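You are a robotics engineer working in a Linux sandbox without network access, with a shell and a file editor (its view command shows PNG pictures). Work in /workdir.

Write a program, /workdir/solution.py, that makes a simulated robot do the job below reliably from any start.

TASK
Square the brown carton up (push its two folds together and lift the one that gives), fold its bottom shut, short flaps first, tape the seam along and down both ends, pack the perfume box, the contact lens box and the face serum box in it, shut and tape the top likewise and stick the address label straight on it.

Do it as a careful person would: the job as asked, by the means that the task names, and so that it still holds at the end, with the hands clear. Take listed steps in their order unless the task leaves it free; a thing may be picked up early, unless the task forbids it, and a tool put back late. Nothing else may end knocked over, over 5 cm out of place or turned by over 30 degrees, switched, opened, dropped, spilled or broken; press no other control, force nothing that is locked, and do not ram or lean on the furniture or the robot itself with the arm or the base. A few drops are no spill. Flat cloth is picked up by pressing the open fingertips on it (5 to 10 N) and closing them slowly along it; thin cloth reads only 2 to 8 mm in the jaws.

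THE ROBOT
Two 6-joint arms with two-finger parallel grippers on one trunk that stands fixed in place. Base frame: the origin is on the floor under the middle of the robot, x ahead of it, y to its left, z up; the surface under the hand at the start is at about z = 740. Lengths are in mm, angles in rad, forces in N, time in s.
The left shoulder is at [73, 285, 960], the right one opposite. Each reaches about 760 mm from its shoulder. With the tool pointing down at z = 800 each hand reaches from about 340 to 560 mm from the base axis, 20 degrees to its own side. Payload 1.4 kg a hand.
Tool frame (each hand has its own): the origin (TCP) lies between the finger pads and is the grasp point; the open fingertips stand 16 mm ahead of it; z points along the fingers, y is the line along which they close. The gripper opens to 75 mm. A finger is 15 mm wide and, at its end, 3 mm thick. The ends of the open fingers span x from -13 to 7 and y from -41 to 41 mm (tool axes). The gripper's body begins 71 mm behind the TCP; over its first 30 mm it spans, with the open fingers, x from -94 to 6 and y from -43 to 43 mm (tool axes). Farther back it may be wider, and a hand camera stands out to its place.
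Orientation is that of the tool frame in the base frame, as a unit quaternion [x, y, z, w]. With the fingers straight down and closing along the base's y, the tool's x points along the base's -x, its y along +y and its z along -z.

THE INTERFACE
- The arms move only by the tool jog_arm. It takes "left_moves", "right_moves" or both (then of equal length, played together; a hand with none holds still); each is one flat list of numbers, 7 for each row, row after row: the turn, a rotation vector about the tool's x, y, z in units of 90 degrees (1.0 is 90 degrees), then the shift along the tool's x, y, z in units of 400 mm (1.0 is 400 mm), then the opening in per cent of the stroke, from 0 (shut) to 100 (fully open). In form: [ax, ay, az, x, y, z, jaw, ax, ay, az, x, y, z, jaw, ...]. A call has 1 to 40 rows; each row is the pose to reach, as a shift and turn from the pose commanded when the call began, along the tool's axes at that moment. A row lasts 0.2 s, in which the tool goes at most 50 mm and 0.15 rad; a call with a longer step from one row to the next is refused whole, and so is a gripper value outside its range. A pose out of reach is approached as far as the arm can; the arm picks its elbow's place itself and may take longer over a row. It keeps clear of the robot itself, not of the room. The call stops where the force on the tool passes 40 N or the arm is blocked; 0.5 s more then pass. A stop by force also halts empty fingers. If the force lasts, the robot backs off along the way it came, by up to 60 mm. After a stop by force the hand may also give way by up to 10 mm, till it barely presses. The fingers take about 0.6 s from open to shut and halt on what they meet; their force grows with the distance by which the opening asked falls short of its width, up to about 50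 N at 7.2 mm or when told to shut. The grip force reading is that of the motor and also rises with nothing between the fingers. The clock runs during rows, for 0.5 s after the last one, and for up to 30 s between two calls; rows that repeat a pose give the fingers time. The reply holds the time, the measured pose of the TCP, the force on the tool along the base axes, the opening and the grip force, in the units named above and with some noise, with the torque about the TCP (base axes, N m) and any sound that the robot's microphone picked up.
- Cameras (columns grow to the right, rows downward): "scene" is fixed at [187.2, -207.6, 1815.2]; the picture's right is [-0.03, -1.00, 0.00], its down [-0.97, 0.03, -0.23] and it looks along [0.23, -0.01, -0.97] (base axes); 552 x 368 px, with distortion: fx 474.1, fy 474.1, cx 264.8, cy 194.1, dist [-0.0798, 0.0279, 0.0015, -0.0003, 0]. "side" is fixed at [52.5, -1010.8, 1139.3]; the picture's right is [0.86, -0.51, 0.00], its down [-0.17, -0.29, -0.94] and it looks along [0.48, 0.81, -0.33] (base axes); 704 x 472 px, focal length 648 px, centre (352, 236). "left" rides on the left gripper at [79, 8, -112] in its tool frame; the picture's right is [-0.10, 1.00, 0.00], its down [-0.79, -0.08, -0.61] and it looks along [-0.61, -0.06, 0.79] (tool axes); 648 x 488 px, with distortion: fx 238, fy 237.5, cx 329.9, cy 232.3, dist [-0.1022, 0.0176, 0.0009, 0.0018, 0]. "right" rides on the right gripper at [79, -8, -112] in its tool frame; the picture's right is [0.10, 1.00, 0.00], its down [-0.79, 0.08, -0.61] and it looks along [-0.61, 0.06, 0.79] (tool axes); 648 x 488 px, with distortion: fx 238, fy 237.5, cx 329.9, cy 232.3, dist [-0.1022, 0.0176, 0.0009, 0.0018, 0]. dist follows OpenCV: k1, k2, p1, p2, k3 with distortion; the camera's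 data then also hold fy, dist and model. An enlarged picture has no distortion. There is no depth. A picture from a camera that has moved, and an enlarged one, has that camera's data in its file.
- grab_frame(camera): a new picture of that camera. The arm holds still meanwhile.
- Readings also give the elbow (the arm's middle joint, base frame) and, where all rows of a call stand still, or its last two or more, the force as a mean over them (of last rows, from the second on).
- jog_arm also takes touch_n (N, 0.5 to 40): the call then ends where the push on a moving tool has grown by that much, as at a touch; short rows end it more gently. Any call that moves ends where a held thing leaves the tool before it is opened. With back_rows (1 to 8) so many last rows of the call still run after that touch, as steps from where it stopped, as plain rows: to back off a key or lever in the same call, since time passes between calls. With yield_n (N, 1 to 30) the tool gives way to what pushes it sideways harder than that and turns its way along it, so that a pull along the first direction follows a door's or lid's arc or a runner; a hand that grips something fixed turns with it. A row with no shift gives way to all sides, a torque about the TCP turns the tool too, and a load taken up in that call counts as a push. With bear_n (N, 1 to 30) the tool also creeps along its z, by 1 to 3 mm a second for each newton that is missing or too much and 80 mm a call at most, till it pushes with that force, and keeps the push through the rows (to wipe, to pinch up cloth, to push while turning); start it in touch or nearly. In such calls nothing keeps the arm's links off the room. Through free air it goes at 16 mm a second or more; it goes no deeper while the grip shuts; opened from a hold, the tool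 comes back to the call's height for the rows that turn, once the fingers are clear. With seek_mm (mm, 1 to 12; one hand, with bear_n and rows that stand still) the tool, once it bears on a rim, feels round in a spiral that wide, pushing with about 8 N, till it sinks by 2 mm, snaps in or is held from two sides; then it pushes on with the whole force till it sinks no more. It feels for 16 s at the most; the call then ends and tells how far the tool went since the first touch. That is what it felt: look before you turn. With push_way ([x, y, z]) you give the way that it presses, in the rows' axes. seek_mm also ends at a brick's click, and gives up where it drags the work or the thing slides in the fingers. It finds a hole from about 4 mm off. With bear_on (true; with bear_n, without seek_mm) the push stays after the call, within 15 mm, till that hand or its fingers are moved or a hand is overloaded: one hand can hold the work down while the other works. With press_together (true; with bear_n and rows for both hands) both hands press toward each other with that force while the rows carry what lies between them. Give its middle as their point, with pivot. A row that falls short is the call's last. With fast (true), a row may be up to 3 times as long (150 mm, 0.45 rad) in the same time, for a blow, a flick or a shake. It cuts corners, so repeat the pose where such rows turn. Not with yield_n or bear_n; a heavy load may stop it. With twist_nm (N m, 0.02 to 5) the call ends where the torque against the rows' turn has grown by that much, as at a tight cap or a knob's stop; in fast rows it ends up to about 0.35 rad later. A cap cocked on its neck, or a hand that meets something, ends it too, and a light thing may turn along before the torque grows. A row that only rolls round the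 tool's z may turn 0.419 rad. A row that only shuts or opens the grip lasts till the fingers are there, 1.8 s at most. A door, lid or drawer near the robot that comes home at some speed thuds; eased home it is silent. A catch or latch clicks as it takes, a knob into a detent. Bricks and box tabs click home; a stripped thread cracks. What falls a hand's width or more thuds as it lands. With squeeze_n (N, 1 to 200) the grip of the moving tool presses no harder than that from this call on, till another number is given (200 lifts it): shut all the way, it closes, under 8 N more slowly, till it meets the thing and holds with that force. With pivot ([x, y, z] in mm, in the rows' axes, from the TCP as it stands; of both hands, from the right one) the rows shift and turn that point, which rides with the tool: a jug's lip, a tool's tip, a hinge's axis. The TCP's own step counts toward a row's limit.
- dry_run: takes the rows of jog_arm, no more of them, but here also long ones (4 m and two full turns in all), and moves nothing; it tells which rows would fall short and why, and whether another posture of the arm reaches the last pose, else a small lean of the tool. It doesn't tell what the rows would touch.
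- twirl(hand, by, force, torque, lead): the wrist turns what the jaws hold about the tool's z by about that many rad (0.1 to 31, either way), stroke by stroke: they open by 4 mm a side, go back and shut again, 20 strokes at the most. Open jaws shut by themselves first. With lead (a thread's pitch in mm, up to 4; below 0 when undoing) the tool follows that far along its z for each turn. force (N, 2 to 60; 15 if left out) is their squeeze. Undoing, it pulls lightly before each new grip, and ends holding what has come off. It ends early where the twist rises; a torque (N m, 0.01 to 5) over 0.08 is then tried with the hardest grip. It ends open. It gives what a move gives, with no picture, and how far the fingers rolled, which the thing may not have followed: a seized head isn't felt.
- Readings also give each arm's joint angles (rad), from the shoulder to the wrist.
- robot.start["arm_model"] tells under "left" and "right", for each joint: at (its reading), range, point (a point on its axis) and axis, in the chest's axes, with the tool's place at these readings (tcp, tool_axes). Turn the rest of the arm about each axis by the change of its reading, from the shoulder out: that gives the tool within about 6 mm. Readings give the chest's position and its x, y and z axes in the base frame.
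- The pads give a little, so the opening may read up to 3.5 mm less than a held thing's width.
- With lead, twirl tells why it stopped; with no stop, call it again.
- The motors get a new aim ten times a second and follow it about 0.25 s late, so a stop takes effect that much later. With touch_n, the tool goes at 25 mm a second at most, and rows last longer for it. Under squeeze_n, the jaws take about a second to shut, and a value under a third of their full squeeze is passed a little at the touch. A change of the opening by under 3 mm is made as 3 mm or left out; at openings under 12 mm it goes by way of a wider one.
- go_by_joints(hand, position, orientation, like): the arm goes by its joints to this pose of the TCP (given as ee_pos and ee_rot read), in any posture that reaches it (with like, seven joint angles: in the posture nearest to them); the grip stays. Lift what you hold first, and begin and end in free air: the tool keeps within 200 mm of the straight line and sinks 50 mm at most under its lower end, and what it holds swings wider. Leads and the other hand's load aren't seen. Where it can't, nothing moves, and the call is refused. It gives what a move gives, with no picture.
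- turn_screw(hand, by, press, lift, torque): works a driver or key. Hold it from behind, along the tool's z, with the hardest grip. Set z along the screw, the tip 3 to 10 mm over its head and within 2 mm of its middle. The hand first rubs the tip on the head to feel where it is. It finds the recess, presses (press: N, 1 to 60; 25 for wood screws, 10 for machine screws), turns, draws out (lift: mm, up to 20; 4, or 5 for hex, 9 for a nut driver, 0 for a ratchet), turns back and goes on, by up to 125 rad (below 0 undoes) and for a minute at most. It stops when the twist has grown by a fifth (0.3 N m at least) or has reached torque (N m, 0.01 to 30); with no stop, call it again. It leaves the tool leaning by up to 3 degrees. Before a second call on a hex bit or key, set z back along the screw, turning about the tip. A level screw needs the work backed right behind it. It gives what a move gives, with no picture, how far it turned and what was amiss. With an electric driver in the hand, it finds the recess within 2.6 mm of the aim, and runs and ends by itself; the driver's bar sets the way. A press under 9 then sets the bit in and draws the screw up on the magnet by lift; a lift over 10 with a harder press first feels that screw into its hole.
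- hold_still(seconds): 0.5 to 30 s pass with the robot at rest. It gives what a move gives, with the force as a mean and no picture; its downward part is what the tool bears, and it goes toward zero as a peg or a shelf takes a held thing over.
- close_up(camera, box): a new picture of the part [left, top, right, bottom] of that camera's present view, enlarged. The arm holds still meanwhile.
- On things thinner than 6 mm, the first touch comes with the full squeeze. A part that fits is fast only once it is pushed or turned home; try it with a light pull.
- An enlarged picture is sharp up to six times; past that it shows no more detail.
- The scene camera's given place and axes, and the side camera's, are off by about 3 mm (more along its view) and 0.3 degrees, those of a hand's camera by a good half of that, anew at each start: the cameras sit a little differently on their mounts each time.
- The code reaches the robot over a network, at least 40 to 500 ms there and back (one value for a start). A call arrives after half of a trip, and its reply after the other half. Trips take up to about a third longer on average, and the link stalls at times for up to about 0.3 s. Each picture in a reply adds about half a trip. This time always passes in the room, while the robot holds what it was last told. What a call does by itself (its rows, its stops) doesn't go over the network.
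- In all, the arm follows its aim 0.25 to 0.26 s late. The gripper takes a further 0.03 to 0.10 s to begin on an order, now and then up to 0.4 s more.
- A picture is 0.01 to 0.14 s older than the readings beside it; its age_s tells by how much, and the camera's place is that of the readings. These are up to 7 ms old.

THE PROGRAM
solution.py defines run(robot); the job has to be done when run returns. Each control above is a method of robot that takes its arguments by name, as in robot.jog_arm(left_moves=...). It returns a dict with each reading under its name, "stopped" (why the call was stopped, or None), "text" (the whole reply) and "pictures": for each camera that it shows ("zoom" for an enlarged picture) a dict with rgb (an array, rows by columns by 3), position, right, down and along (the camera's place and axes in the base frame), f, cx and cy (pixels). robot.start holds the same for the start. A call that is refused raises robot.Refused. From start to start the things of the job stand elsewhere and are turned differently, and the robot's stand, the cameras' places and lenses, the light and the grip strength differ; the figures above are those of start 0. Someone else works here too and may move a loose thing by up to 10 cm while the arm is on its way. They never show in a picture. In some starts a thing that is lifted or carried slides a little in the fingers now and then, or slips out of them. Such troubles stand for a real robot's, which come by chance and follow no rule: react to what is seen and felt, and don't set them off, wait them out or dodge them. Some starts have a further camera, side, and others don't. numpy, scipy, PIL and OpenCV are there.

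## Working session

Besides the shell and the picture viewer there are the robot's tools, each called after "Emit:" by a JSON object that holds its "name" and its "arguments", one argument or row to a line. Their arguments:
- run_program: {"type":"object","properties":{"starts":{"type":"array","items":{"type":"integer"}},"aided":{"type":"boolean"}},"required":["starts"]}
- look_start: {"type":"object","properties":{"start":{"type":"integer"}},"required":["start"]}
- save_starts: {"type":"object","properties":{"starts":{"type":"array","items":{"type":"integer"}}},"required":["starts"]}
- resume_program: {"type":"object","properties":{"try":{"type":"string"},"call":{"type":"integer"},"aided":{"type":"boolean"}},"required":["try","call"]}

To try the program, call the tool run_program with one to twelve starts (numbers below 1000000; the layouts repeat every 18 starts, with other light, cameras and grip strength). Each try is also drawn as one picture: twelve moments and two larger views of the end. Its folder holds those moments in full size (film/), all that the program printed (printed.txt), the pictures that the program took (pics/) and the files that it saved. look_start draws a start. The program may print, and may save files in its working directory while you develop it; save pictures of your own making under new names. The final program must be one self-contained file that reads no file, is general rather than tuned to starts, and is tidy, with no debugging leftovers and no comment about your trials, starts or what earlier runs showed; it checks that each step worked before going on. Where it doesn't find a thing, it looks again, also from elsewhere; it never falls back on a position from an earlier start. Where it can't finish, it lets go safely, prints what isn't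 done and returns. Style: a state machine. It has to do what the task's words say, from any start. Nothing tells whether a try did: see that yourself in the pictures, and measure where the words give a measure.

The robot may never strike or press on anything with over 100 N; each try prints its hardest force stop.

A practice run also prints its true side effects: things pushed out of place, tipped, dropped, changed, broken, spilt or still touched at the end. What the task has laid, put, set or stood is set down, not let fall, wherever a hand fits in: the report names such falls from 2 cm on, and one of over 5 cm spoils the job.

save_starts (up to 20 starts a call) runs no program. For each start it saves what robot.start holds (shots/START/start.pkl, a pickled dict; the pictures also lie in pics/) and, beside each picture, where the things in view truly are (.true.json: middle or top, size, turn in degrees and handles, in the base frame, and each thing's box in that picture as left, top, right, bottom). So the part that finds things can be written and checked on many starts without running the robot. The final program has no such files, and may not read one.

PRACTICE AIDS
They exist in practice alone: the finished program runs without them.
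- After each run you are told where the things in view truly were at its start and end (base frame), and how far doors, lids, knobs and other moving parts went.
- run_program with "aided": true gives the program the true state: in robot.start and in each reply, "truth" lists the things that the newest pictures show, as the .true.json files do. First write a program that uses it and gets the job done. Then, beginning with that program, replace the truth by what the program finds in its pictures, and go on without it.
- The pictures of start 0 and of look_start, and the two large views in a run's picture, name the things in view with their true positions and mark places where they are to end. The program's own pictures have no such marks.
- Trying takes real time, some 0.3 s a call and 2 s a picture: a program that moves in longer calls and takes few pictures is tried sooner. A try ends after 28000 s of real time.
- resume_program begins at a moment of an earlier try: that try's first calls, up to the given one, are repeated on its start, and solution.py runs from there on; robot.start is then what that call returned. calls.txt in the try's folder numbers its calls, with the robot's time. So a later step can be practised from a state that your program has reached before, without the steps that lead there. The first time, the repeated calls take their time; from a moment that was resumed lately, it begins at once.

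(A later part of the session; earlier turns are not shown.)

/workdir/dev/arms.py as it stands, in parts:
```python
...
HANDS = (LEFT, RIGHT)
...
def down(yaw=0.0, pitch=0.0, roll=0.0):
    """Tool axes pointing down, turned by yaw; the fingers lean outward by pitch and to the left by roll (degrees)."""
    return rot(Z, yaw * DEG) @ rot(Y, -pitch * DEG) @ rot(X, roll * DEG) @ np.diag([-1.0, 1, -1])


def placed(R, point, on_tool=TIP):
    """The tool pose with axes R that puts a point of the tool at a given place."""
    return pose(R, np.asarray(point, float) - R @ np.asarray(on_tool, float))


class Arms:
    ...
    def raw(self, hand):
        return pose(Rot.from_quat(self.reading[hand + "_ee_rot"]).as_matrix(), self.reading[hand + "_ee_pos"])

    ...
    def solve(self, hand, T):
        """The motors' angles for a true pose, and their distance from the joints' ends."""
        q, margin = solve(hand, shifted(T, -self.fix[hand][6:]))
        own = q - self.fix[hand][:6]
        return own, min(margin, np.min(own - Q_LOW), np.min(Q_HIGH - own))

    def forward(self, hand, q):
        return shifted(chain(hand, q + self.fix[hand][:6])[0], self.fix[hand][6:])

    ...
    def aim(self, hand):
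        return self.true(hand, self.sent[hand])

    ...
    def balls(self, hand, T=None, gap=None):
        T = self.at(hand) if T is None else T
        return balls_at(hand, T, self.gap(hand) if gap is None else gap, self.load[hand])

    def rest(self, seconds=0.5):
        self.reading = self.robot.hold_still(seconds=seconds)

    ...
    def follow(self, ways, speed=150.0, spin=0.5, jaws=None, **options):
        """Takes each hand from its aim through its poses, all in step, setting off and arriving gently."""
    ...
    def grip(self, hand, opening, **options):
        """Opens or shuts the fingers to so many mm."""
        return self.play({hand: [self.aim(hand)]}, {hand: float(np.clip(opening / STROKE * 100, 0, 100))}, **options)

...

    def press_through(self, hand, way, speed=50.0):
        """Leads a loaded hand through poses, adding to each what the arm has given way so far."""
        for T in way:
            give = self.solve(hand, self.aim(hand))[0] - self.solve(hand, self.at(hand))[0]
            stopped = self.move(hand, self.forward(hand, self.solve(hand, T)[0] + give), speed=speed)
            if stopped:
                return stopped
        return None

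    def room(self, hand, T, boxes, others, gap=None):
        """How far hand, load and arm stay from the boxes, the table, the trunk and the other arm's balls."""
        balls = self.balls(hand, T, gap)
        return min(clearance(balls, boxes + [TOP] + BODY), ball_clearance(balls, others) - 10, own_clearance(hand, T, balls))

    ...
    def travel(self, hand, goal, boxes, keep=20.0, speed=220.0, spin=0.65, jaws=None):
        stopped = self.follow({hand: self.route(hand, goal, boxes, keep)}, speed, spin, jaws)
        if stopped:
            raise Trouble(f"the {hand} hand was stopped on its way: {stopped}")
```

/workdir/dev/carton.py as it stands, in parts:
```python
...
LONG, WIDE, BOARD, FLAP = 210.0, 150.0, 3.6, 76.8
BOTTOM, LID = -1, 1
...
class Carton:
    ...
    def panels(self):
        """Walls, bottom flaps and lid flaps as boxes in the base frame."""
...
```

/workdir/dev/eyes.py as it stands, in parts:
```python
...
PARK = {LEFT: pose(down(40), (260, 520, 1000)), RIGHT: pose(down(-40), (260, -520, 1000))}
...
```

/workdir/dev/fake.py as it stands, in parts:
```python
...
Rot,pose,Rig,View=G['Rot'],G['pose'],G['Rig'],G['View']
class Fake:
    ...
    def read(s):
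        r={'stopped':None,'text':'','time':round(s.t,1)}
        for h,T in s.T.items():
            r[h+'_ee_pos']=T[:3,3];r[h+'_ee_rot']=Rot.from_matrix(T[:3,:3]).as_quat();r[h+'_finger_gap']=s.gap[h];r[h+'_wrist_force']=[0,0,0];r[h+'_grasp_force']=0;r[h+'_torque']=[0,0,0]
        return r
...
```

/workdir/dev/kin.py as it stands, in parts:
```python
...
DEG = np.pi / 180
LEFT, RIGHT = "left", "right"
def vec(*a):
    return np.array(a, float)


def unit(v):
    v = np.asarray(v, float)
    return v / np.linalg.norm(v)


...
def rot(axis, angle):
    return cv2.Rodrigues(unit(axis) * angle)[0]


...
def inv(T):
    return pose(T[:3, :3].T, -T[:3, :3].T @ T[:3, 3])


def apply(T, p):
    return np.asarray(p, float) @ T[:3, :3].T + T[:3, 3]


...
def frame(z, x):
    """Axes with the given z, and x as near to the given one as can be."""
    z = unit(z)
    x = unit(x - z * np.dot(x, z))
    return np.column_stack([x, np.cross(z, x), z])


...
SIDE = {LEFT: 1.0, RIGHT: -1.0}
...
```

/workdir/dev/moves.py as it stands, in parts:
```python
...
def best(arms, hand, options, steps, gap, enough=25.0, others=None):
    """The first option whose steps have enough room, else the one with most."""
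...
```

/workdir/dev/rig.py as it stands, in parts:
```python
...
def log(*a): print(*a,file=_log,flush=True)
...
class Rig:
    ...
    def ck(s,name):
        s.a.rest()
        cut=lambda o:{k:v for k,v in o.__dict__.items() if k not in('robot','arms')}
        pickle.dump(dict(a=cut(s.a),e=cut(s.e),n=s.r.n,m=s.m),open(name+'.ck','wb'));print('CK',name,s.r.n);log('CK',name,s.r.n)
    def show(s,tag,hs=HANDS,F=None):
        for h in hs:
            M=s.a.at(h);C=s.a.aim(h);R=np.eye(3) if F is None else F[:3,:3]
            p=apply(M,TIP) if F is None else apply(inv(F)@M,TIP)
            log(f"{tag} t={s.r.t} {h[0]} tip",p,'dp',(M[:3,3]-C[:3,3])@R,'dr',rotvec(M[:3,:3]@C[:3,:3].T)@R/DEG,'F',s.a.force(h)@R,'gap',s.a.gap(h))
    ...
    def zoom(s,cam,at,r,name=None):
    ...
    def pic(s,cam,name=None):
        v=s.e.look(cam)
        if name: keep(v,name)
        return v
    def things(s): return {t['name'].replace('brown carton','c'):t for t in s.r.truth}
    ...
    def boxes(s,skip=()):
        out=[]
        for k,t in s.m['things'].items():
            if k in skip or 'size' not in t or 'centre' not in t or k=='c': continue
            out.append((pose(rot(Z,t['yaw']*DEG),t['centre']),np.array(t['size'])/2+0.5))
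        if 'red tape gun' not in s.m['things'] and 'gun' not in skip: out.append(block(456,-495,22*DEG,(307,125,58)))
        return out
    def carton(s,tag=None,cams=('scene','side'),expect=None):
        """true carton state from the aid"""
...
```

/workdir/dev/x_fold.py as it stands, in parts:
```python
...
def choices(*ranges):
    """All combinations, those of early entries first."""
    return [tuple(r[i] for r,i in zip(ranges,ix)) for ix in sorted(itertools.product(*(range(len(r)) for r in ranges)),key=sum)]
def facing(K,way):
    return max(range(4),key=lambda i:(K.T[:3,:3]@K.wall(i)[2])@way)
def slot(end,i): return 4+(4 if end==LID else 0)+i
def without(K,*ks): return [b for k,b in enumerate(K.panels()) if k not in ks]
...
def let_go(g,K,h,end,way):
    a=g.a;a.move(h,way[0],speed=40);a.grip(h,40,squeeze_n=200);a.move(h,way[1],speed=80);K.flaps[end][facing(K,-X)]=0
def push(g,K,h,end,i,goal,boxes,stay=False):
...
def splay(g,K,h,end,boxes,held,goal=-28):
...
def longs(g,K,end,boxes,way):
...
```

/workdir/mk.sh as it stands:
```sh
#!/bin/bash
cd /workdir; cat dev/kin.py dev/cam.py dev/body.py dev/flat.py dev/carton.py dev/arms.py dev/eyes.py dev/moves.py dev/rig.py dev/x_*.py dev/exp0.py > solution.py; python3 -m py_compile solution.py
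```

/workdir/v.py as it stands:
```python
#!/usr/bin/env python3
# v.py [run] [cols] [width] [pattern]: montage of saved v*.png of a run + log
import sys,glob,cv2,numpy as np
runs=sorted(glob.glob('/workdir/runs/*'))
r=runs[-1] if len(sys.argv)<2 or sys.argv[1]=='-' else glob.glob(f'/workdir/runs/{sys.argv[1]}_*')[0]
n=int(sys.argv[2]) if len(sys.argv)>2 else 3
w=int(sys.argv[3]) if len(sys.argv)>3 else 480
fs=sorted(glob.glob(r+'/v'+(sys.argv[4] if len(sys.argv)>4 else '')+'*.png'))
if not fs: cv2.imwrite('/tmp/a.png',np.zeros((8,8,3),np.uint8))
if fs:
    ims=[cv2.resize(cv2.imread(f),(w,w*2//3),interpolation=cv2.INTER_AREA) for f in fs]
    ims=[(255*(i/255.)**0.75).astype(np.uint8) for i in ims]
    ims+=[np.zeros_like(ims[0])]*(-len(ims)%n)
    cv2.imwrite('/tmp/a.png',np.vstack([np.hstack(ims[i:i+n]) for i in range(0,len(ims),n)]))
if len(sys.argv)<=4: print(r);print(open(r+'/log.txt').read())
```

```bash
cd /workdir && cat dev/rig.py dev/x_flip.py dev/x_fold.py dev/exp0.py dev/fake.py
```

```text
import pickle, time, os, glob
np.set_printoptions(precision=1,suppress=True,linewidth=200)
import sys,types
_m=types.ModuleType("sol");sys.modules["sol"]=_m
for _c in(View,Carton): setattr(_m,_c.__name__,_c);_c.__module__="sol"
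_log=open('log.txt','w')
def log(*a): print(*a,file=_log,flush=True)
class Spy:
    """counts calls, keeps the truth, logs unusual reply text"""
    def __init__(s,r): s.r=r;s.n=0;s.start=r.start;s.truth=r.start.get('truth',[]);s.Refused=r.Refused;s.t=0
    def __getattr__(s,k):
        def f(**kw):
            s.n+=1
            r=getattr(s.r,k)(**kw)
            if r.get('truth'): s.truth=r['truth']
            s.t=r.get('time',s.t)
            if k in('jog_arm','hold_still'): s.last={k:v for k,v in r.items() if k not in('pictures','truth')}
            if k in('jog_arm','hold_still','go_by_joints'):
                for l in r['text'].split('\n'):
                    if l.strip() and not l.startswith(('stops so far','left_','right_','time','chest','left joints','right joints')): log(f'   TEXT[{s.n}]',l[:230])
            return r
        return f
_k=[0]
def keep(view,name):
    _k[0]+=1
    im=(view.rgb if hasattr(view,'rgb') else view)[:,:,::-1].copy();cv2.putText(im,name,(5,22),0,.7,(0,255,255),2)
    cv2.imwrite(f'v{_k[0]:03d}_{name}.png',im)
class Rig:
    def __init__(s,robot,resume=None):
        s.r=Spy(robot)
        if resume:
            d=pickle.load(open(glob.glob(f'/workdir/runs/{resume[0]}_*/{resume[1]}.ck')[0],'rb'))
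            s.a=Arms.__new__(Arms);s.a.__dict__.update(d['a']);s.a.robot=s.r
            s.e=Eyes.__new__(Eyes);s.e.__dict__.update(d['e']);s.e.robot=s.r;s.e.arms=s.a
            s.r.n,s.m=d['n'],d['m']
        else:
            s.a=Arms(s.r);s.e=Eyes(s.r,s.a);s.m={}
            if 'side' in robot.start['pictures']: s.m['side']=View(robot.start['pictures']['side'])
    def ck(s,name):
        s.a.rest()
        cut=lambda o:{k:v for k,v in o.__dict__.items() if k not in('robot','arms')}
        pickle.dump(dict(a=cut(s.a),e=cut(s.e),n=s.r.n,m=s.m),open(name+'.ck','wb'));print('CK',name,s.r.n);log('CK',name,s.r.n)
    def show(s,tag,hs=HANDS,F=None):
        for h in hs:
            M=s.a.at(h);C=s.a.aim(h);R=np.eye(3) if F is None else F[:3,:3]
            p=apply(M,TIP) if F is None else apply(inv(F)@M,TIP)
            log(f"{tag} t={s.r.t} {h[0]} tip",p,'dp',(M[:3,3]-C[:3,3])@R,'dr',rotvec(M[:3,:3]@C[:3,:3].T)@R/DEG,'F',s.a.force(h)@R,'gap',s.a.gap(h))
    def joints(s,tag,h):
        a=s.a;q=solve(h,a.raw(h))[0];T,p,ax=chain(h,q);J=np.vstack([np.cross(ax,T[:3,3]-p).T/1000,ax.T])
        tau=J.T@np.r_[a.reading[h+'_wrist_force'],a.reading[h+'_torque']]
        log(tag,h[0],'dq',(q-solve(h,a.sent[h])[0])/DEG,'tau',np.round(tau*100).astype(int))
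    def zoom(s,cam,at,r,name=None):
        if cam in HANDS:
            v=s.e.lens[cam];T=s.a.at(cam)@s.e.mount[cam]
        else:
            v=s.m['side'] if cam=='side' else s.e.lens[cam];T=v.T
        c=v.project(np.array(at,float),T);k=r*v.f[0]/np.linalg.norm(T[:3,3]-at);w,h=v.size
        b=[max(0,c[0]-k*1.5),max(0,c[1]-k),min(w,c[0]+k*1.5),min(h,c[1]+k)]
        if b[2]-b[0]<8 or b[3]-b[1]<8: b=[0,0,w,h]
        p=s.r.close_up(camera=cam,box=[int(x) for x in b])['pictures']['zoom']
        if name: keep(p['rgb'],name)
        return p
    def pic(s,cam,name=None):
        v=s.e.look(cam)
        if name: keep(v,name)
        return v
    def things(s): return {t['name'].replace('brown carton','c'):t for t in s.r.truth}
    def angles(s,tag='',cam='scene'):
        if cam: s.r.grab_frame(camera=cam)
        T=s.things();c=T.get('c',{})
        log(tag,'carton',c.get('centre'),c.get('yaw'),c.get('tilt'),' '.join(sorted(f"{''.join(w[0] for w in k.split()[1:3])}={t['now']:.0f}" for k,t in T.items() if 'now' in t)))
        return T
    def setup(s):
        a,e=s.a,s.e
        boxes=[block(500,0,0,(700,1600,80))]
        for h in HANDS:
            try: a.travel(h,PARK[h],boxes)
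            except Trouble as x: log(x);a.travel(OTHER[h],PARK[OTHER[h]],boxes);a.travel(h,PARK[h],boxes)
        v=e.look('scene');C=guess_flat(v);s.m['scene']=v
        C,sh=fit_flat(e.zoom(apply(C,(75,0,10)),190),C);log('flat',C[:3,3],sh)
        s.m['C']=C;s.m['things']=s.angles('',None);mid=apply(C,(75,0,10))
        for h in HANDS:
            sights=[]
            for T in e.viewpoints(h,mid,boxes):
                a.travel(h,T,boxes);v=e.look(h)
                seen,share,N=fit_camera(v,C)
                if share>0.3: sights.append((v.raw,seen,N));e.calibrate(h,sights)
            log(h,len(sights),e.calibrate(h,sights),a.fix[h][:6]/DEG,a.fix[h][6:])
            a.travel(h,PARK[h],boxes)
    def boxes(s,skip=()):
        out=[]
        for k,t in s.m['things'].items():
            if k in skip or 'size' not in t or 'centre' not in t or k=='c': continue
            out.append((pose(rot(Z,t['yaw']*DEG),t['centre']),np.array(t['size'])/2+0.5))
        if 'red tape gun' not in s.m['things'] and 'gun' not in skip: out.append(block(456,-495,22*DEG,(307,125,58)))
        return out
    def carton(s,tag=None,cams=('scene','side'),expect=None):
        """true carton state from the aid"""
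        T={}
        for c in cams: s.r.grab_frame(camera=c);T.update(s.things())
        s.seen=T
        K=s.m['K'].copy() if 'K' in s.m else Carton(np.eye(4))
        N=('front','right','back','left')
        th=[T[k]['now'] for k in('c left wall','c right wall') if k in T]+[180-T[k]['now'] for k in('c back wall',) if k in T]
        if th: K.skew=np.mean(th)*DEG
        names=['c']+[f'c {n} wall' for n in N[1:]];miss=[]
        for end,w in((BOTTOM,'bottom'),(LID,'top')):
            for i,n in enumerate(N):
                k=f'c {n} {w} flap';names.append(k)
                if k in T: K.flaps[end][i]=T[k]['now']*DEG
                else: miss.append(n[0]+w[0])
        P=[(b[0][:3,3],T[k]['centre']) for b,k in zip(K.copy(np.eye(4)).panels(),names) if k in T]
        A,B=(np.array(x,float) for x in zip(*P));R=Rot.align_vectors(B-B.mean(0),A-A.mean(0))[0].as_matrix()
        K.T=pose(R,B.mean(0)-R@A.mean(0));err=np.abs(apply(K.T,A)-B).max();s.m['K']=K
        if tag is not None: log(f'{tag} t={s.r.t} at',K.T[:3,3],'x',np.round(R[:,0]*100).astype(int),'y',np.round(R[:,1]*100).astype(int),f'skew {K.skew/DEG:.0f} B',np.round(K.flaps[BOTTOM]/DEG).astype(int),'L',np.round(K.flaps[LID]/DEG).astype(int),f'e{err:.0f}',' '.join(miss))
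        return K
def standing(x,y,yaw,up,xsign=-1):
    ux=rot(Z,yaw*DEG)@(xsign*Y);return pose(np.column_stack([ux,up*Z,np.cross(ux,up*Z)]),(x,y,TABLE+127))
def on_table(K,T,up=0):
    low=min((B[2,3]-np.abs(B[2,:3])@h) for B,h in K.copy(T).panels())
    return shifted(T,Z*(TABLE-low+up))
def pinch(K,T,end,i,bend,sx,skewed=0,depth=22,off=0):
    """tool pose that holds a flap by its edge, the flap at angle bend"""
    crease,along,way,out=K.flap(end,i,bend*DEG)
    R=frame(-way,sx*along);R=R@rot(Y,skewed*DEG)
    return T@pose(R,crease+way*(FLAP-depth+16*0)+along*off)
def tumble(g,K,goal,end,boxes,hands=HANDS):
    a=g.a;i=2 if K.T[2,2]>0 else 0;k=4+(4 if end==LID else 0)+i
    crease=K.flap(end,i)[0];c0,c1=apply(K.T,crease),apply(goal,crease)
    fwd=goal[:3,:3]@K.wall(i)[2];axis=np.cross(Z,fwd)
    def at(phi,c,s=1):
        R=rot(axis,(phi-90)*DEG)@goal[:3,:3];R0=rot(axis,-90*DEG)@goal[:3,:3]
        R=blend(pose(K.T[:3,:3]@R0.T,0),np.eye(4),s)[:3,:3]@R
        return pose(R,c-R@crease)
    top=c1-fwd*165;top[2]=TABLE+243
    seq=[(0,K.T)]+[(p,at(p,c0+(top-c0)*s,s)) for p,s in((12,.33),(26,.66),(55,1))]
    seq+=[(p,on_table(K,at(p,c1-fwd*d))) for p,d in((60,140),(70,90),(80,42),(90,0))]
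    def steps(o):
        p0,p1,p2,sx,sk=o;out=[]
        for n,(phi,T) in enumerate(seq):
            b=phi-np.interp(n,(0,3,7),(p0,p1,p2));N=K.copy(T);N.flaps[end][i]=b*DEG;P=N.panels()
            out.append((pinch(K,T,end,i,b,sx,sk,depth=12),boxes,P[:k]+P[k+1:]))
        out.append((shifted(out[-1][0],-32*out[-1][0][:3,2]),)+out[-1][1:])
        first=pose(out[0][0][:3,:3],pinch(K,K.T,end,i,0,sx,sk,depth=5)[:3,3]);P=K.panels();P=P[:k]+P[k+1:]
        return [(shifted(first,-45*first[:3,2]+15*K.T[:3,1]*end),boxes,P),(first,boxes,P)]+out
    opts=sorted([(p0,p1,p2,sx,sk) for p0 in(20,30,40,50,60) for p1 in(55,65,75) for p2 in(55,65,75,85) for sx in(1,-1) for sk in(0,15,-15,30,-30,45,-45)],key=lambda o:o[0]-o[1]-o[2]+abs(o[4]))
    ch={h:best(a,h,opts,steps,50,12) for h in hands};log('tumble',ch)
    h=max(hands,key=lambda h:ch[h][1]);o=ch[h][0];back,first,*way,away=[s[0] for s in steps(o)]
    a.grip(h,75);a.travel(h,back,boxes+K.panels(),keep=12,jaws={h:100});a.move(h,first,speed=60);g.pic('side','pre')
    a.move(h,way[0],speed=35,jaws={h:45});a.grip(h,0,squeeze_n=15);g.show('pinched',[h]);g.carton('pinched');g.pic('side','pinched')
    for k in(2,4,6,8):
        a.move(h,*way[k-2+(k==2):k],speed=70,spin=.4);g.show(str(k),[h]);N=g.carton(str(k));log('   off',apart(N.T,seq[k-1][1])[0],apart(N.T,seq[k-1][1])[1]/DEG);g.pic('side',str(k))
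    a.grip(h,50,squeeze_n=200);a.move(h,away,speed=60)
    return g.carton('tumbled',expect=K.copy(goal))
import itertools
def choices(*ranges):
    """All combinations, those of early entries first."""
    return [tuple(r[i] for r,i in zip(ranges,ix)) for ix in sorted(itertools.product(*(range(len(r)) for r in ranges)),key=sum)]
def facing(K,way):
    return max(range(4),key=lambda i:(K.T[:3,:3]@K.wall(i)[2])@way)
def slot(end,i): return 4+(4 if end==LID else 0)+i
def without(K,*ks): return [b for k,b in enumerate(K.panels()) if k not in ks]
def bent(K,end,i,deg):
    N=K.copy();N.flaps[end][i]=deg*DEG;return N
def hold(g,K,h,end,boxes):
    a=g.a;i=facing(K,-X);R3=K.T[:3,:3]
    def at(o,bend,back=0):
        lean,b,off,sx=o;crease,along,way,out=K.flap(end,i,bend*DEG)
        own=along*np.sign((R3@along)[1])*SIDE[h]
        z=-way*np.cos(lean*DEG)-own*np.sin(lean*DEG)
        return K.T@placed(frame(z,sx*own),crease+way*(FLAP-32+back)+own*off)
    def steps(o):
        b0=K.flaps[end][i]/DEG
        return [(at(o,b,back),boxes,without(K,slot(end,i))) for b,back in((b0,50),(b0,0),(o[1],0))]
    o,v=best(a,h,choices((35,45,25,55),(-5,),(40,55,25),(1,-1)),steps,40,15,a.balls(OTHER[h]));log('hold',h,o,v)
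    above,on,out=[s[0] for s in steps(o)]
    a.grip(h,45,squeeze_n=200);a.travel(h,above,boxes+K.panels(),keep=12);a.move(h,on,speed=70);a.grip(h,0,squeeze_n=30)
    a.move(h,out,speed=40);K.flaps[end][i]=o[1]*DEG
    return on,above,lambda b:at(o,b)
def let_go(g,K,h,end,way):
    a=g.a;a.move(h,way[0],speed=40);a.grip(h,40,squeeze_n=200);a.move(h,way[1],speed=80);K.flaps[end][facing(K,-X)]=0
def push(g,K,h,end,i,goal,boxes,stay=False):
    a=g.a;R3=K.T[:3,:3];b0=K.flaps[end][i]/DEG;own=SIDE[h]*R3[:,0]*np.sign(R3[1,0]);far=np.cross(own,Z)*SIDE[h]
    def at(o,th,gap=0,r=60):
        lean,pitch,yaw,off=o;crease,along,way,out=K.flap(end,i,th*DEG)
        R=rot(np.cross(far,Z),pitch*DEG)@frame(-Z*np.cos(lean*DEG)-own*np.sin(lean*DEG),own)@rot(Z,yaw*DEG*SIDE[h])
        side=far if i%2 else own;side=R3@along*np.sign((R3@along)@side)
        return placed(R,apply(K.T,crease+way*r+out*(BOARD/2+gap))+side*off,(-1.5,0,16))
    def steps(o):
        return [(at(o,b0,30),boxes+K.panels(),[])]+[(at(o,t),boxes,without(K,slot(end,i))) for t in np.linspace(b0,goal,5)]
    opts=choices((25,15,35),(0,-8,8),(0,15,-15,30,-30),(10,20,0)) if i%2 else choices((35,45,25,55),(0,10,-10,20) if i==facing(K,X) else (35,25,45,15),(0,20,-20,40,-40),(15,25,35))
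    o,v=best(a,h,opts,steps,0,12,a.balls(OTHER[h]));log('push',h,i,o,v)
    a.grip(h,0,squeeze_n=200);a.travel(h,at(o,b0,30),boxes+K.panels(),keep=10)
    g.carton('arrived');g.show('arrived')
    for t in(10,25,40,52,64,76,86,90) if h==LEFT else (-5,0,5,10,15,20,25):
        a.press_through(h,[at(o,t)])
        if h==RIGHT: g.show(f'{t}');g.carton('  ');g.zoom('side',K.T[:3,3],150,str(t))
    g.pic('scene',f'f{i}')
    K.flaps[end][i]=goal*DEG
    if stay: a.shift(h,-3*Z,speed=20);return [at(o,70),at(o,45,25)]
    a.move(h,at(o,(goal+75)/2),at(o,75),at(o,55,25),speed=60);K.flaps[end][i]=(goal-32)*DEG
def splay(g,K,h,end,boxes,held,goal=-28):
    a=g.a;R3=K.T[:3,:3];own=SIDE[h]*R3[:,0]*np.sign(R3[1,0]);far=np.cross(own,Z)*SIDE[h];i=facing(K,X);b0=K.flaps[end][i]/DEG
    def at(o,th,gap=0,r=55):
        lean,pitch,yaw,off=o;crease,along,way,out=K.flap(end,i,th*DEG)
        R=rot(np.cross(far,Z),pitch*DEG)@frame(-Z*np.cos(lean*DEG)-own*np.sin(lean*DEG),own)@rot(Z,yaw*DEG*SIDE[h])
        return placed(R,apply(K.T,crease+way*r-out*(BOARD/2+2+gap))+own*off,(-1.5,0,16))
    def steps(o):
        return [(at(o,b0,30,95),boxes+K.panels(),[])]+[(at(o,t,gap),boxes,without(K,slot(end,i))) for t,gap in((b0,20),(b0,0),(goal,0))]
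    o,v=best(a,h,choices((20,10,30),(25,35,15),(0,20,-20,40,-40),(20,0,35)),steps,0,12,a.balls(OTHER[h]));log('splay',h,i,o,v)
    a.grip(h,0,squeeze_n=200);a.travel(h,at(o,b0,30,95),boxes+K.panels(),keep=10);a.move(h,at(o,b0,15),at(o,b0),speed=60)
    P=[shifted(at(o,b0),d*far-d*d/400*Z) for d in(20,40,55,70)]
    a.follow({h:P,OTHER[h]:[held(t) for t in(-8,-11,-14,-17)]},speed=50);g.carton('splay')
    a.follow({h:P[2::-1]+[at(o,0,15),at(o,b0,30,95)],OTHER[h]:[held(t) for t in(-14,-11,-8,-5)]},speed=70)
def short(g,K,h,end,goal,boxes,waits=(0,)):
    a=g.a;R3=K.T[:3,:3];own=SIDE[h]*R3[:,0]*np.sign(R3[1,0]);far=np.cross(own,Z)*SIDE[h];i=facing(K,own)
    N=K.copy();n=facing(K,-X);keep=N.wall(n)[0];N.skew=np.pi/2;N.T=shifted(N.T,R3@(keep-N.wall(n)[0]))
    def at(o,th,gap=0,r=55,s=9):
        l0,l1,pitch,yaw=o;crease,along,way,out=N.flap(end,i,th*DEG);lean=np.interp(th,(0,90,150),(l0,l1,4));s=np.interp(th,(0,60,120),(s,s,20))
        R=rot(np.cross(far,Z),pitch*DEG)@frame(-Z*np.cos(lean*DEG)-own*np.sin(lean*DEG),-far)@rot(Z,yaw*DEG*SIDE[h])
        return placed(R,apply(N.T,crease+way*r+out*(BOARD/2+1.5+gap))+far*(s-WIDE/2),(5,0,16))
    def steps(o):
        return [(at(o,0,30,s=20),boxes+K.panels(),[])]+[(at(o,t),boxes,without(N,slot(end,i),slot(end,n),n)) for t in np.linspace(0,goal,5)]
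    o,v=best(a,h,choices((40,30,50),(25,15,30),(-3,-8,0),(0,8,-8)),steps,0,12,a.balls(OTHER[h]));log('short',h,i,o,v,[round(clearance(a.balls(h,s[0],0),[N.panels()[k] for k in(n,slot(end,n))])) for s in steps(o)])
    a.grip(h,0,squeeze_n=200);a.travel(h,at(o,0,30,s=20),boxes+K.panels(),keep=10)
    for t0,t1 in((0,45),(45,90)):
        a.move(h,*[at(o,t) for t in np.linspace(t0,t1,4)],speed=50);g.show(f'to {t1}',[h]);M=g.carton(f'to {t1}')
        if M.flaps[end][i]<(t1-35)*DEG and not hasattr(g,'fake'): g.zoom('scene',M.T[:3,3]+90*Z,150,'jam');raise Trouble('jam')
    for w in waits:
        a.move(h,*[at(o,t) for t in np.linspace(90,goal,6)],speed=50)
        if w: a.rest(w)
        g.show(f'to {goal}',[h]);g.carton(f'to {goal} {w}s');g.pic('scene',f'f{i}')
        a.move(h,at(o,130),at(o,110),at(o,90),at(o,70),speed=60);g.carton('off')
    a.move(h,at(o,55,25));K.flaps[end][i]=90*DEG;K.T,K.skew=N.T,N.skew
def fold(g,K,end,boxes):
    a=g.a
    for h in(LEFT,RIGHT):
        way=hold(g,K,h,end,boxes);K=g.carton('held',expect=K)
        if h==LEFT: splay(g,K,RIGHT,end,boxes,way[2]);K=g.carton('splayed',expect=K)
       
        short(g,K,OTHER[h],end,150,boxes,(1,10,20) if h==LEFT else (30,));K=g.carton('short',expect=K)
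        if h==LEFT: let_go(g,K,h,end,way);a.travel(h,PARK[h],boxes+K.panels());K=g.carton('free',expect=K)
    g.m['way']=way[:2];g.ck('s')
    return longs(g,K,end,boxes,way)
def longs(g,K,end,boxes,way):
    a=g.a;w={};w[LEFT]=push(g,K,LEFT,end,facing(K,X),90,boxes,True);let_go(g,K,RIGHT,end,way);K=g.carton('far',expect=K)
    g.m['w']=w;g.ck('t');g.show('0',[LEFT])
    for k in range(3): a.rest(3);g.show('wait',[LEFT]);g.carton('wait')
    w[RIGHT]=push(g,K,RIGHT,end,facing(K,-X),90,boxes,True);a.rest(10);g.joints('10s',RIGHT);g.show('both');g.carton('both');g.pic('side','both')
    a.follow(w,speed=60)
    for i in(0,2): K.flaps[end][i]=58*DEG
    return g.carton('folded',expect=K)
def run(robot):
    g=Rig(robot,('037','s'));a=g.a;boxes=g.boxes();K=g.carton('start')
    K=longs(g,K,BOTTOM,boxes,g.m['way'])
    for h in HANDS: a.travel(h,PARK[h],boxes+K.panels());g.joints('park',h)
    g.zoom('scene',K.T[:3,3]+50*Z,150,'end');g.pic('side','end');g.carton('end');g.ck('h')
#!/usr/bin/env python3
"""Runs solution.py against an ideal kinematic robot (no physics); pictures are blank."""
import sys,os,numpy as np,time
os.makedirs('/tmp/fake',exist_ok=True);os.chdir('/tmp/fake')
G={'__name__':'sol_'};exec(compile(open('/workdir/solution.py').read(),'solution.py','exec'),G)
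Rot,pose,Rig,View=G['Rot'],G['pose'],G['Rig'],G['View']
class Fake:
    class Refused(Exception): pass
    start={}
    def bind(s,a): s.T={h:a.sent[h].copy() for h in('left','right')};s.gap={h:a.jaw[h]*.75 for h in s.T};s.t=0;s.trace=[]
    def read(s):
        r={'stopped':None,'text':'','time':round(s.t,1)}
        for h,T in s.T.items():
            r[h+'_ee_pos']=T[:3,3];r[h+'_ee_rot']=Rot.from_matrix(T[:3,:3]).as_quat();r[h+'_finger_gap']=s.gap[h];r[h+'_wrist_force']=[0,0,0];r[h+'_grasp_force']=0;r[h+'_torque']=[0,0,0]
        return r
    def jog_arm(s,**k):
        for h in s.T:
            if h+'_moves' in k:
                rows=np.reshape(k[h+'_moves'],(-1,7));T0=s.T[h];last=T0;assert len(rows)<=40
                for r in rows:
                    T=T0@pose(Rot.from_rotvec(r[:3]*np.pi/2).as_matrix(),r[3:6]*400);d,an=G['apart'](T,last);last=T
                    assert d<=50 and an<=.15,(d,an)
                s.T[h]=T;s.gap[h]=rows[-1,6]*.75
        s.t+=.2*len(rows)+.7
        return s.read()
    def hold_still(s,seconds): s.t+=seconds;return s.read()
F=Fake();init=Rig.__init__
def _init(s,robot,resume=None): init(s,robot,resume);F.bind(s.a);s.fake=True
Rig.__init__=_init
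Rig.zoom=lambda *a,**k:None;Rig.pic=lambda *a,**k:None;Rig.angles=lambda *a,**k:{};Rig.ck=lambda *a:None;Rig.show=lambda *a,**k:None
Rig.carton=lambda s,*a,expect=None,**k:(s.m.__setitem__('K',expect) if expect is not None else None) or s.m['K'].copy()
t=time.time()
try: G['run'](F)
finally: print(open('log.txt').read()[-5000:]);print('cpu',round(time.time()-t,1),'sim',round(F.t))
```

```bash
cd /workdir
python3 - <<'EOF'
import re
s=open('dev/arms.py').read()
old=s[s.index("    def press_through"):s.index("    def room")]
new='''    def press_through(self, ways, speed=50.0):
        """Leads loaded hands through poses, adding to each pose what the arm has given way so far."""
        for goals in zip(*ways.values()):
            aims = {}
            for hand, T in zip(ways, goals):
                give = self.solve(hand, self.aim(hand))[0] - self.solve(hand, self.at(hand))[0]
                aims[hand] = [self.forward(hand, self.solve(hand, T)[0] + give)]
            stopped = self.follow(aims, speed)
            if stopped:
                return stopped
        return None

'''
open('dev/arms.py','w').write(s.replace(old,new))
s=open('dev/x_fold.py').read()
a=s.index("def push(");b=s.index("def splay(")
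s=s[:a]+s[b:]
a=s.index("def longs(")
s=s[:a]+'''def longs(g,K,end,boxes,r=48):
    a=g.a;R3=K.T[:3,:3];left=R3[:,0]*np.sign(R3[1,0]);far=np.cross(left,Z)
    flap={LEFT:facing(K,X),RIGHT:facing(K,-X)}
    def at(h,o,th,gap=0):
        lean,pitch,yaw=o;own=SIDE[h]*left;crease,along,way,out=K.flap(end,flap[h],th*DEG)
        R=rot(np.cross(far,Z),pitch*DEG)@frame(-Z*np.cos(lean*DEG)-own*np.sin(lean*DEG),own)@rot(Z,yaw*DEG*SIDE[h])
        return placed(R,apply(K.T,crease+way*r+out*(BOARD/2+gap))+own*np.interp(th,(30,80),(0,18)),(-1.5,0,16))
    o={}
    for h in HANDS:
        steps=lambda o:[(at(h,o,0,30),boxes+K.panels(),[])]+[(at(h,o,t),boxes,without(K,slot(end,flap[h]))) for t in np.linspace(0,90,5)]
        opts=choices((35,45,25,55),(0,10,-10,20) if h==LEFT else (15,25,35,45),(0,20,-20,40,-40))
        o[h],v=best(a,h,opts,steps,0,12,a.balls(LEFT,at(LEFT,o[LEFT],90),0) if h==RIGHT else None);log('long',h,o[h],v)
    for h in(RIGHT,LEFT):
        a.grip(h,0,squeeze_n=200);a.travel(h,at(h,o[h],0,30),boxes+K.panels(),keep=10)
    for t in(0,12,24,36,48,60,72,82,90):
        a.press_through({h:[at(h,o[h],t)] for h in HANDS});g.show(f'{t}');g.carton('  ')
        if t in(24,60,90): g.pic('side',str(t))
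    a.rest(10);g.carton('10 s')
    a.follow({h:[at(h,o[h],70),at(h,o[h],45,25)] for h in HANDS},speed=60)
    for i in(0,2): K.flaps[end][i]=55*DEG
    return g.carton('folded',expect=K)
'''
s=s.replace("    return longs(g,K,end,boxes,way)\n","    let_go(g,K,RIGHT,end,way)\n    return longs(g,K,end,boxes)\n")
open('dev/x_fold.py','w').write(s)
EOF
cat > dev/exp0.py <<'EOF'
def run(robot):
    g=Rig(robot,('037','s'));a=g.a;boxes=g.boxes();K=g.carton('start')
    let_go(g,K,RIGHT,BOTTOM,g.m['way']);K=g.carton('free',expect=K)
    K=longs(g,K,BOTTOM,boxes)
    for h in HANDS: a.travel(h,PARK[h],boxes+K.panels())
    g.zoom('scene',K.T[:3,3]+50*Z,150,'end');g.carton('end');g.ck('h')
    mid=vec(456,-495,770);n=0;shots=[]
    for yaw,pitch,roll,d in((22,-15,0,260),(22,20,0,250),(22,-10,40,250),(22,-10,-40,250),(-60,25,0,250),(100,25,0,250),(22,40,0,260),(-40,0,-45,240),(60,0,45,240)):
        R=down(yaw,pitch,roll);T=placed(R,mid-R@unit(vec(-.5,0,.87))*d,g.e.mount[RIGHT][:3,3])
        try: a.travel(RIGHT,T,boxes+K.panels())
        except Trouble as x: log(yaw,pitch,roll,x);continue
        v=g.pic(RIGHT);p=g.zoom(RIGHT,mid,130,f'gun{n}');n+=1
        if p: shots.append((p,v.T,v.raw@v.mount))
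    pickle.dump(shots,open('gun.pkl','wb'));g.pic('scene');log(g.things().get('red tape gun'))
EOF
./mk.sh && python3 dev/fake.py; cat dev/cam.py
```

```text
long left (55, -10, 0) 12
long right (35, 15, 0) 12
22 -15 0 the right hand can't reach that far
22 -10 40 the right hand can't reach that far
100 25 0 the right hand can't reach that far
-40 0 -45 the right hand can't reach that far
60 0 45 the right hand can't reach that far
None

cpu 0.6 sim 54

# ---------------------------------------------------------------- pictures

# Colours as (log red/green, log green/blue) against the table's white, and how far they may stray.
BROWN, PINK, BLUE, GREEN = (0.21, 0.31, 0.15), (0.31, -0.12, 0.17), (-0.55, -0.37, 0.3), (-0.26, 0.15, 0.15)
RED, AMBER = (0.95, 0.05, 0.4), (0.45, 0.9, 0.35)


class View:
    """A picture with its camera."""

    def __init__(self, data, T=None, white=None):
        self.rgb = np.ascontiguousarray(data["rgb"])
        self.f = vec(data["f"], data.get("fy", data["f"]))
        self.c = vec(data["cx"], data["cy"]) - 0.5
        self.dist = np.zeros(5) if data.get("dist") is None else np.array(data["dist"], float)
        self.T = pose(frame(data["along"], np.array(data["right"])), data["position"]) if T is None else T
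        self.size = self.rgb.shape[1::-1]
        self.white = self.table_white() if white is None else white
        self.level = cv2.GaussianBlur(self.rgb.astype(np.float32), (0, 0), 0.8) / self.white.astype(np.float32)
        logs = np.log(self.level + 0.02)
        self.chroma = logs[..., :2] - logs[..., 1:]
        self.grey = self.level.mean(2)
        self.hidden = self.mount = None

    def table_white(self):
        """The colour of the table top: the commonest bright, nearly grey one."""
        px = self.project(grid(vec(200, -750, TABLE), 8 * X, 8 * Y, 70, 150).reshape(-1, 3))
        px = px[self.inside(px)].round().astype(int)
        rgb = cv2.blur(self.rgb, (3, 3)).astype(float) + 1
        c = rgb[px[:, 1], px[:, 0]] if len(px) > 500 else rgb[::4, ::4].reshape(-1, 3)
        c = c[c[:, 1] > 0.7 * np.percentile(c[:, 1], 90)]
        chroma = np.log(c[:, :2] / c[:, 1:])
        grey = (np.abs(chroma - (0.02, 0.1)) < (0.13, 0.19)).all(1)
        return np.median(c[grey] if grey.sum() > 30 else c, 0)

    def mask(self, colour):
        return (np.linalg.norm(self.chroma - np.float32(colour[:2]), axis=2) < colour[2]) & (self.grey > 0.12)

    def project(self, points, T=None):
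        T = self.T if T is None else T
        p = (np.asarray(points, float) - T[:3, 3]) @ T[:3, :3]
        depth = np.maximum(p[..., 2], 1.0)
        x, y = np.clip(p[..., 0] / depth, -4, 4), np.clip(p[..., 1] / depth, -4, 4)
        k1, k2, p1, p2, k3 = self.dist
        r2 = x * x + y * y
        k = 1 + r2 * (k1 + r2 * (k2 + r2 * k3))
        u = x * k + 2 * p1 * x * y + p2 * (r2 + 2 * x * x)
        v = y * k + p1 * (r2 + 2 * y * y) + 2 * p2 * x * y
        return np.stack([u, v], -1) * self.f + self.c

    def rays(self, pixels):
        K = np.array([[self.f[0], 0, self.c[0]], [0, self.f[1], self.c[1]], [0, 0, 1]])
        px = np.asarray(pixels, float).reshape(-1, 1, 2)
        xy = cv2.undistortPointsIter(px, K, self.dist, None, None, (cv2.TERM_CRITERIA_COUNT, 30, 0))[:, 0]
        return np.column_stack([xy, np.ones(len(xy))]) @ self.T[:3, :3].T

    def on_level(self, pixels, z):
        d = self.rays(pixels)
        return self.T[:3, 3] + d * ((z - self.T[2, 3]) / d[:, 2])[:, None]

    def inside(self, px, margin=0):
        return np.all((px >= margin) & (px <= np.array(self.size) - 1 - margin), -1)

    def at(self, image, px):
        px = px.astype(np.float32)
        return cv2.remap(image, px[..., 0], px[..., 1], cv2.INTER_LINEAR)

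    def sample(self, image, points):
        return self.at(image, self.project(points))

    def tint(self, colour):
        """How much of a colour each pixel has; grey and black give none."""
        way = vec(colour[0], colour[1]) / (colour[0] ** 2 + colour[1] ** 2)
        return ((self.chroma @ way) * self.grey).astype(np.float32)


def grid(origin, du, dv, nu, nv):
    """Points of a plane as rows and columns."""
    return origin + np.arange(nu)[None, :, None] * du + np.arange(nv)[:, None, None] * dv


class Plan:
    """The table seen from above at some height, made from one picture."""

    def __init__(self, view, z, step=2.0, low=(120, -850), high=(800, 520)):
        self.view, self.step, self.origin = view, step, vec(low[0], low[1], z)
        points = grid(self.origin, step * X, step * Y, int((high[0] - low[0]) / step), int((high[1] - low[1]) / step))
        self.px = view.project(points)
        self.seen = view.inside(self.px, 1)

    def of(self, image):
        return self.view.at(image.astype(np.float32), self.px)

    def patches(self, mask, least, close=5):
        """The points of each patch of at least so many square mm, the largest first."""
        m = (self.of(mask) > 0.5).astype(np.uint8)
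        m = cv2.morphologyEx(m, cv2.MORPH_OPEN, np.ones((2, 2), np.uint8), anchor=(0, 0))
        m = cv2.morphologyEx(m, cv2.MORPH_CLOSE, np.ones((close, close), np.uint8))
        _, labels, stats, _ = cv2.connectedComponentsWithStats(m)
        order = [i for i in np.argsort(-stats[:, 4]) if i and stats[i, 4] * self.step ** 2 >= least]
        return [np.argwhere(labels == i)[:, ::-1] * self.step + self.origin[:2] for i in order]


def rectangle(points):
    """Middle, direction of the long side, length and width of the least rectangle round some points."""
    middle, (a, b), angle = cv2.minAreaRect(points.astype(np.float32))
    return vec(*middle), angle * DEG + (np.pi / 2 if b > a else 0), max(a, b), min(a, b)


def edge_points(corners, step=5.0):
    """Points along a line of corners, with the line's direction at each."""
    points, along = [], []
    for a, b in zip(corners[:-1], corners[1:]):
        a, b = np.array(a, float), np.array(b, float)
        n = max(1, int(np.linalg.norm(b - a) / step))
        points.append(a + ((np.arange(n) + 0.5) / n)[:, None] * (b - a))
        along.append(np.tile(unit(b - a), (n, 1)))
    return np.vstack(points), np.vstack(along)


def find_edges(view, T, image, points, along, outward, reach, least):
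    """Where the image falls off most, across each edge point and within reach (pixels) of it."""
    px = view.project(points, T)
    tangent = view.project(points + along, T) - px
    tangent /= np.linalg.norm(tangent, axis=1)[:, None] + 1e-9
    normal = tangent[:, ::-1] * (1, -1)
    normal *= np.sign(((view.project(points + outward, T) - px) * normal).sum(1))[:, None]
    steps = np.arange(-reach - 1.5, reach + 1.51, 0.25)
    across = px[:, None] + steps[None, :, None] * normal[:, None]
    line = view.at(image, across)
    fall = line[:, :-12] - line[:, 12:]
    fall[~(view.inside(across[:, :-12], 1) & view.inside(across[:, 12:], 1))] = 0
    best = (fall * (1 - 0.3 * np.abs(steps[6:-6]) / reach)).argmax(1)
    found = px + normal * steps[best + 6][:, None]
    return found, normal, fall[np.arange(len(best)), best] > least


def own_hand(view, gap):
    """The pixels of a hand's picture that its own fingers and body cover."""
    mask = np.zeros(view.size[::-1], np.uint8)
    for sign in (1, -1):
        finger = np.array([(7, -1, 18), (7, 5, 18), (-11, -1, 18), (-11, 5, 18), (7, -1, -62), (7, 30, -62),
                           (-60, -1, -40), (-60, 20, -62)], float)
        finger[:, 1] = sign * (finger[:, 1] + gap / 2)
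        cv2.fillConvexPoly(mask, cv2.convexHull(view.project(finger, view.mount).astype(np.int32)), 1)
    palm = np.array([(x, y, z) for x in (8, -95) for y in (-66, 66) for z in (-56, -86)] + [(-15, 30, -200), (-15, -30, -200)])
    cv2.fillConvexPoly(mask, cv2.convexHull(view.project(palm, view.mount).astype(np.int32)), 1)
    return cv2.dilate(mask, np.ones((7, 7), np.uint8)) > 0


def nudged(T, x):
    return T @ pose(cv2.Rodrigues(np.asarray(x[:3], float))[0], x[3:6])
```

```bash
cd /workdir && python3 - <<'EOF'
s=open('dev/exp0.py').read()
a=s.index("    for yaw,pitch,roll,d in")
s=s[:a]+'''    sights=[unit(v) for v in((0,0,-1),(.9,.35,-1),(-.5,-.2,-1),(.35,-.9,-1),(-.35,.9,-1),(.35,-.9,-.45),(-.35,.9,-.45),(1,-.2,-.5),(.9,.9,-.7))]
    for sight in sights:
        for yaw in sorted(range(-180,180,15),key=abs):
            T=pose(frame(sight,rot(Z,yaw*DEG)@-Y),mid-sight*235)@inv(g.e.mount[RIGHT])
            if a.solve(RIGHT,T)[1]>0.1 and a.room(RIGHT,T,boxes+K.panels(),a.balls(LEFT))>20: break
        else: log('none',sight);continue
        try: a.travel(RIGHT,T,boxes+K.panels())
        except Trouble as x: log(sight,x);continue
        v=g.pic(RIGHT);p=g.zoom(RIGHT,mid,135,f'gun{n}');n+=1
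        if p: shots.append((p,v.T,v.raw@v.mount))
    pickle.dump(shots,open('gun.pkl','wb'));g.pic('scene');log(g.things().get('red tape gun'))
'''
open('dev/exp0.py','w').write(s)
EOF
./mk.sh && python3 dev/fake.py
```

```text
long left (55, -10, 0) 12
long right (35, 15, 0) 12
none [-0.3  0.6 -0.7]
none [ 0.3 -0.8 -0.4]
none [-0.3  0.8 -0.4]
none [ 0.9 -0.2 -0.4]
none [ 0.6  0.6 -0.5]
None

cpu 1.0 sim 66
```

```bash
cd /workdir && python3 - <<'EOF'
s=open('dev/exp0.py').read()
s=s.replace("for yaw in sorted(range(-180,180,15),key=abs):","for d,yaw in choices((235,200,270,310,170),sorted(range(-180,180,15),key=abs)):").replace("mid-sight*235","mid-sight*d").replace("(1,-.2,-.5),(.9,.9,-.7))","(1,-.2,-.75),(.9,.9,-1.2),(-.2,-1,-.3))")
open('dev/exp0.py','w').write(s)
EOF
./mk.sh && python3 dev/fake.py
```

```text
long left (55, -10, 0) 12
long right (35, 15, 0) 12
none [-0.3  0.6 -0.7]
none [ 0.3 -0.8 -0.4]
none [-0.3  0.8 -0.4]
None

cpu 1.6 sim 84
```

Emit:
{"name": "resume_program", "arguments": {
  "try": "037_start8",
  "call": 280,
  "aided": true
}}

```text
start 8: the program ran to its end; ended at 439 s after 73 calls; force stops 0; side effects: none; picture: runs/040_start8/film.png
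truly, at the start (base frame, mm): brown carton middle [340.0, -108.0, 742.0], turned -79.0 degrees; perfume box middle [357.0, 194.0, 758.0], turned 119.0 degrees; brown carton inside top [296.0, -117.0, 818.0], turned -79.0 degrees; contact lens box middle [272.0, 184.0, 753.0], turned 95.0 degrees; face serum box middle [526.0, 264.0, 757.0], turned -100.0 degrees; address label middle [535.0, 101.0, 815.0], turned -118.0 degrees; brown carton left wall middle [334.0, -79.0, 748.0], turned to 2.0 degrees (shut 90.0, open 0.0); brown carton left bottom flap middle [251.0, -96.0, 748.0], turned to 0.0 degrees (shut 90.0, open 0.0); brown carton front bottom flap middle [253.0, -126.0, 742.0], turned to 0.0 degrees (shut 90.0, open 0.0); brown carton left top flap middle [417.0, -62.0, 748.0], turned to 0.0 degrees (shut 90.0, open 0.0); brown carton back wall middle [370.0, -255.0, 751.0], turned to 178.0 degrees (shut 90.0, open 0.0); brown carton front top flap middle [427.0, -91.0, 742.0], turned to 0.0 degrees (shut 90.0, open 0.0); brown carton back bottom flap middle [283.0, -273.0, 751.0], turned to 0.0 degrees (shut 90.0, open 0.0); brown carton right wall middle [376.0, -285.0, 744.0], turned to 2.0 degrees (shut 90.0, open 0.0); brown carton right bottom flap middle [293.0, -302.0, 744.0], turned to -0.0 degrees (shut 90.0, open 0.0); brown carton back top flap middle [457.0, -238.0, 751.0], turned to 0.0 degrees (shut 90.0, open 0.0)
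truly, at the end (base frame, mm): brown carton middle [350.0, -146.0, 866.0], turned -71.0 degrees; perfume box middle [357.0, 194.0, 758.0], turned 119.0 degrees; brown carton inside top [423.0, -121.0, 911.0], turned -71.0 degrees; contact lens box middle [272.0, 184.0, 753.0], turned 95.0 degrees; face serum box middle [526.0, 264.0, 757.0], turned -100.0 degrees; address label middle [535.0, 101.0, 815.0], turned -118.0 degrees; red tape gun middle [456.0, -495.0, 769.0], turned 22.0 degrees; brown carton right wall middle [458.0, -221.0, 866.0], turned to 90.1 degrees (shut 90.0, open 0.0); brown carton right top flap middle [458.0, -221.0, 782.0], turned to -0.0 degrees (shut 90.0, open 0.0); brown carton right bottom flap middle [445.0, -185.0, 915.0], turned to 87.4 degrees (shut 90.0, open 0.0); brown carton front top flap middle [351.0, -146.0, 778.0], turned to 0.5 degrees (shut 90.0, open 0.0); brown carton front bottom flap middle [364.0, -141.0, 952.0], turned to 23.0 degrees (shut 90.0, open 0.0); brown carton leaflet middle [750.0, -275.0, 873.0], turned -86.0 degrees
truly, parts that move: brown carton left wall turns from 90 (shut) to 0 (open) degrees: 2 at the start, 2 to 90.2 on the way, 90.1 at the end; brown carton left bottom flap turns from 90 (shut) to 0 (open) degrees: 0 at the start, 0 to 88.1 on the way, 85.3 at the end; brown carton front bottom flap turns from 90 (shut) to 0 (open) degrees: 0 at the start, -5 to 49.6 on the way, 23 at the end; brown carton left top flap turns from 90 (shut) to 0 (open) degrees: 0 at the start, 0 to 0 on the way, 0 at the end; brown carton back wall turns from 90 (shut) to 0 (open) degrees: 178 at the start, 89.8 to 178 on the way, 89.9 at the end; brown carton front top flap turns from 90 (shut) to 0 (open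) degrees: 0 at the start, -0.8 to 0.8 on the way, 0.5 at the end; brown carton back bottom flap turns from 90 (shut) to 0 (open) degrees: 0 at the start, -2.3 to 38 on the way, 23.5 at the end; brown carton right wall turns from 90 (shut) to 0 (open) degrees: 2 at the start, 2 to 90.2 on the way, 90.1 at the end
CK h 333
```

```bash
cd /workdir && ./v.py - 3 1800 'v00[1-4]*' | cut -c1-190
```

```text
(no output)
```

View /tmp/a.png

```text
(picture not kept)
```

```bash
cd /workdir && cat v.py; ls runs | tail -3; ls runs/040_start8 runs/040_start8/* | head -60
```

```text
#!/usr/bin/env python3
# v.py [run] [cols] [width] [pattern]: montage of saved v*.png of a run + log
import sys,glob,cv2,numpy as np
runs=sorted(glob.glob('/workdir/runs/*'))
r=runs[-1] if len(sys.argv)<2 or sys.argv[1]=='-' else glob.glob(f'/workdir/runs/{sys.argv[1]}_*')[0]
n=int(sys.argv[2]) if len(sys.argv)>2 else 3
w=int(sys.argv[3]) if len(sys.argv)>3 else 480
fs=sorted(glob.glob(r+'/v'+(sys.argv[4] if len(sys.argv)>4 else '')+'*.png'))
if not fs: cv2.imwrite('/tmp/a.png',np.zeros((8,8,3),np.uint8))
if fs:
    ims=[cv2.resize(cv2.imread(f),(w,w*2//3),interpolation=cv2.INTER_AREA) for f in fs]
    ims=[(255*(i/255.)**0.75).astype(np.uint8) for i in ims]
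    ims+=[np.zeros_like(ims[0])]*(-len(ims)%n)
    cv2.imwrite('/tmp/a.png',np.vstack([np.hstack(ims[i:i+n]) for i in range(0,len(ims),n)]))
if len(sys.argv)<=4: print(r);print(open(r+'/log.txt').read())
038_start8
039_start8
040_start8
runs/040_start8/calls.txt
runs/040_start8/film.png
runs/040_start8/gun.pkl
runs/040_start8/h.ck
runs/040_start8/log.txt
runs/040_start8/printed.txt
runs/040_start8/solution.py
runs/040_start8/v001_24.png
runs/040_start8/v002_60.png
runs/040_start8/v003_90.png
runs/040_start8/v004_end.png
runs/040_start8/v005_gun0.png
runs/040_start8/v006_gun1.png
runs/040_start8/v007_gun2.png
runs/040_start8/v008_gun3.png
runs/040_start8/v009_gun4.png
runs/040_start8/v010_gun5.png

runs/040_start8:
calls.txt
film
film.png
gun.pkl
h.ck
log.txt
pics
printed.txt
solution.py
v001_24.png
v002_60.png
v003_90.png
v004_end.png
v005_gun0.png
v006_gun1.png
v007_gun2.png
v008_gun3.png
v009_gun4.png
v010_gun5.png

runs/040_start8/film:
00_348s.png
01_353s.png
02_362s.png
03_365s.png
04_367s.png
05_371s.png
06_373s.png
07_376s.png
08_387s.png
09_400s.png
10_427s.png
11_439s.png

runs/040_start8/pics:
329_scene.json
329_scene.png
330_side.json
330_side.png
334_scene.json
334_scene.png
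```

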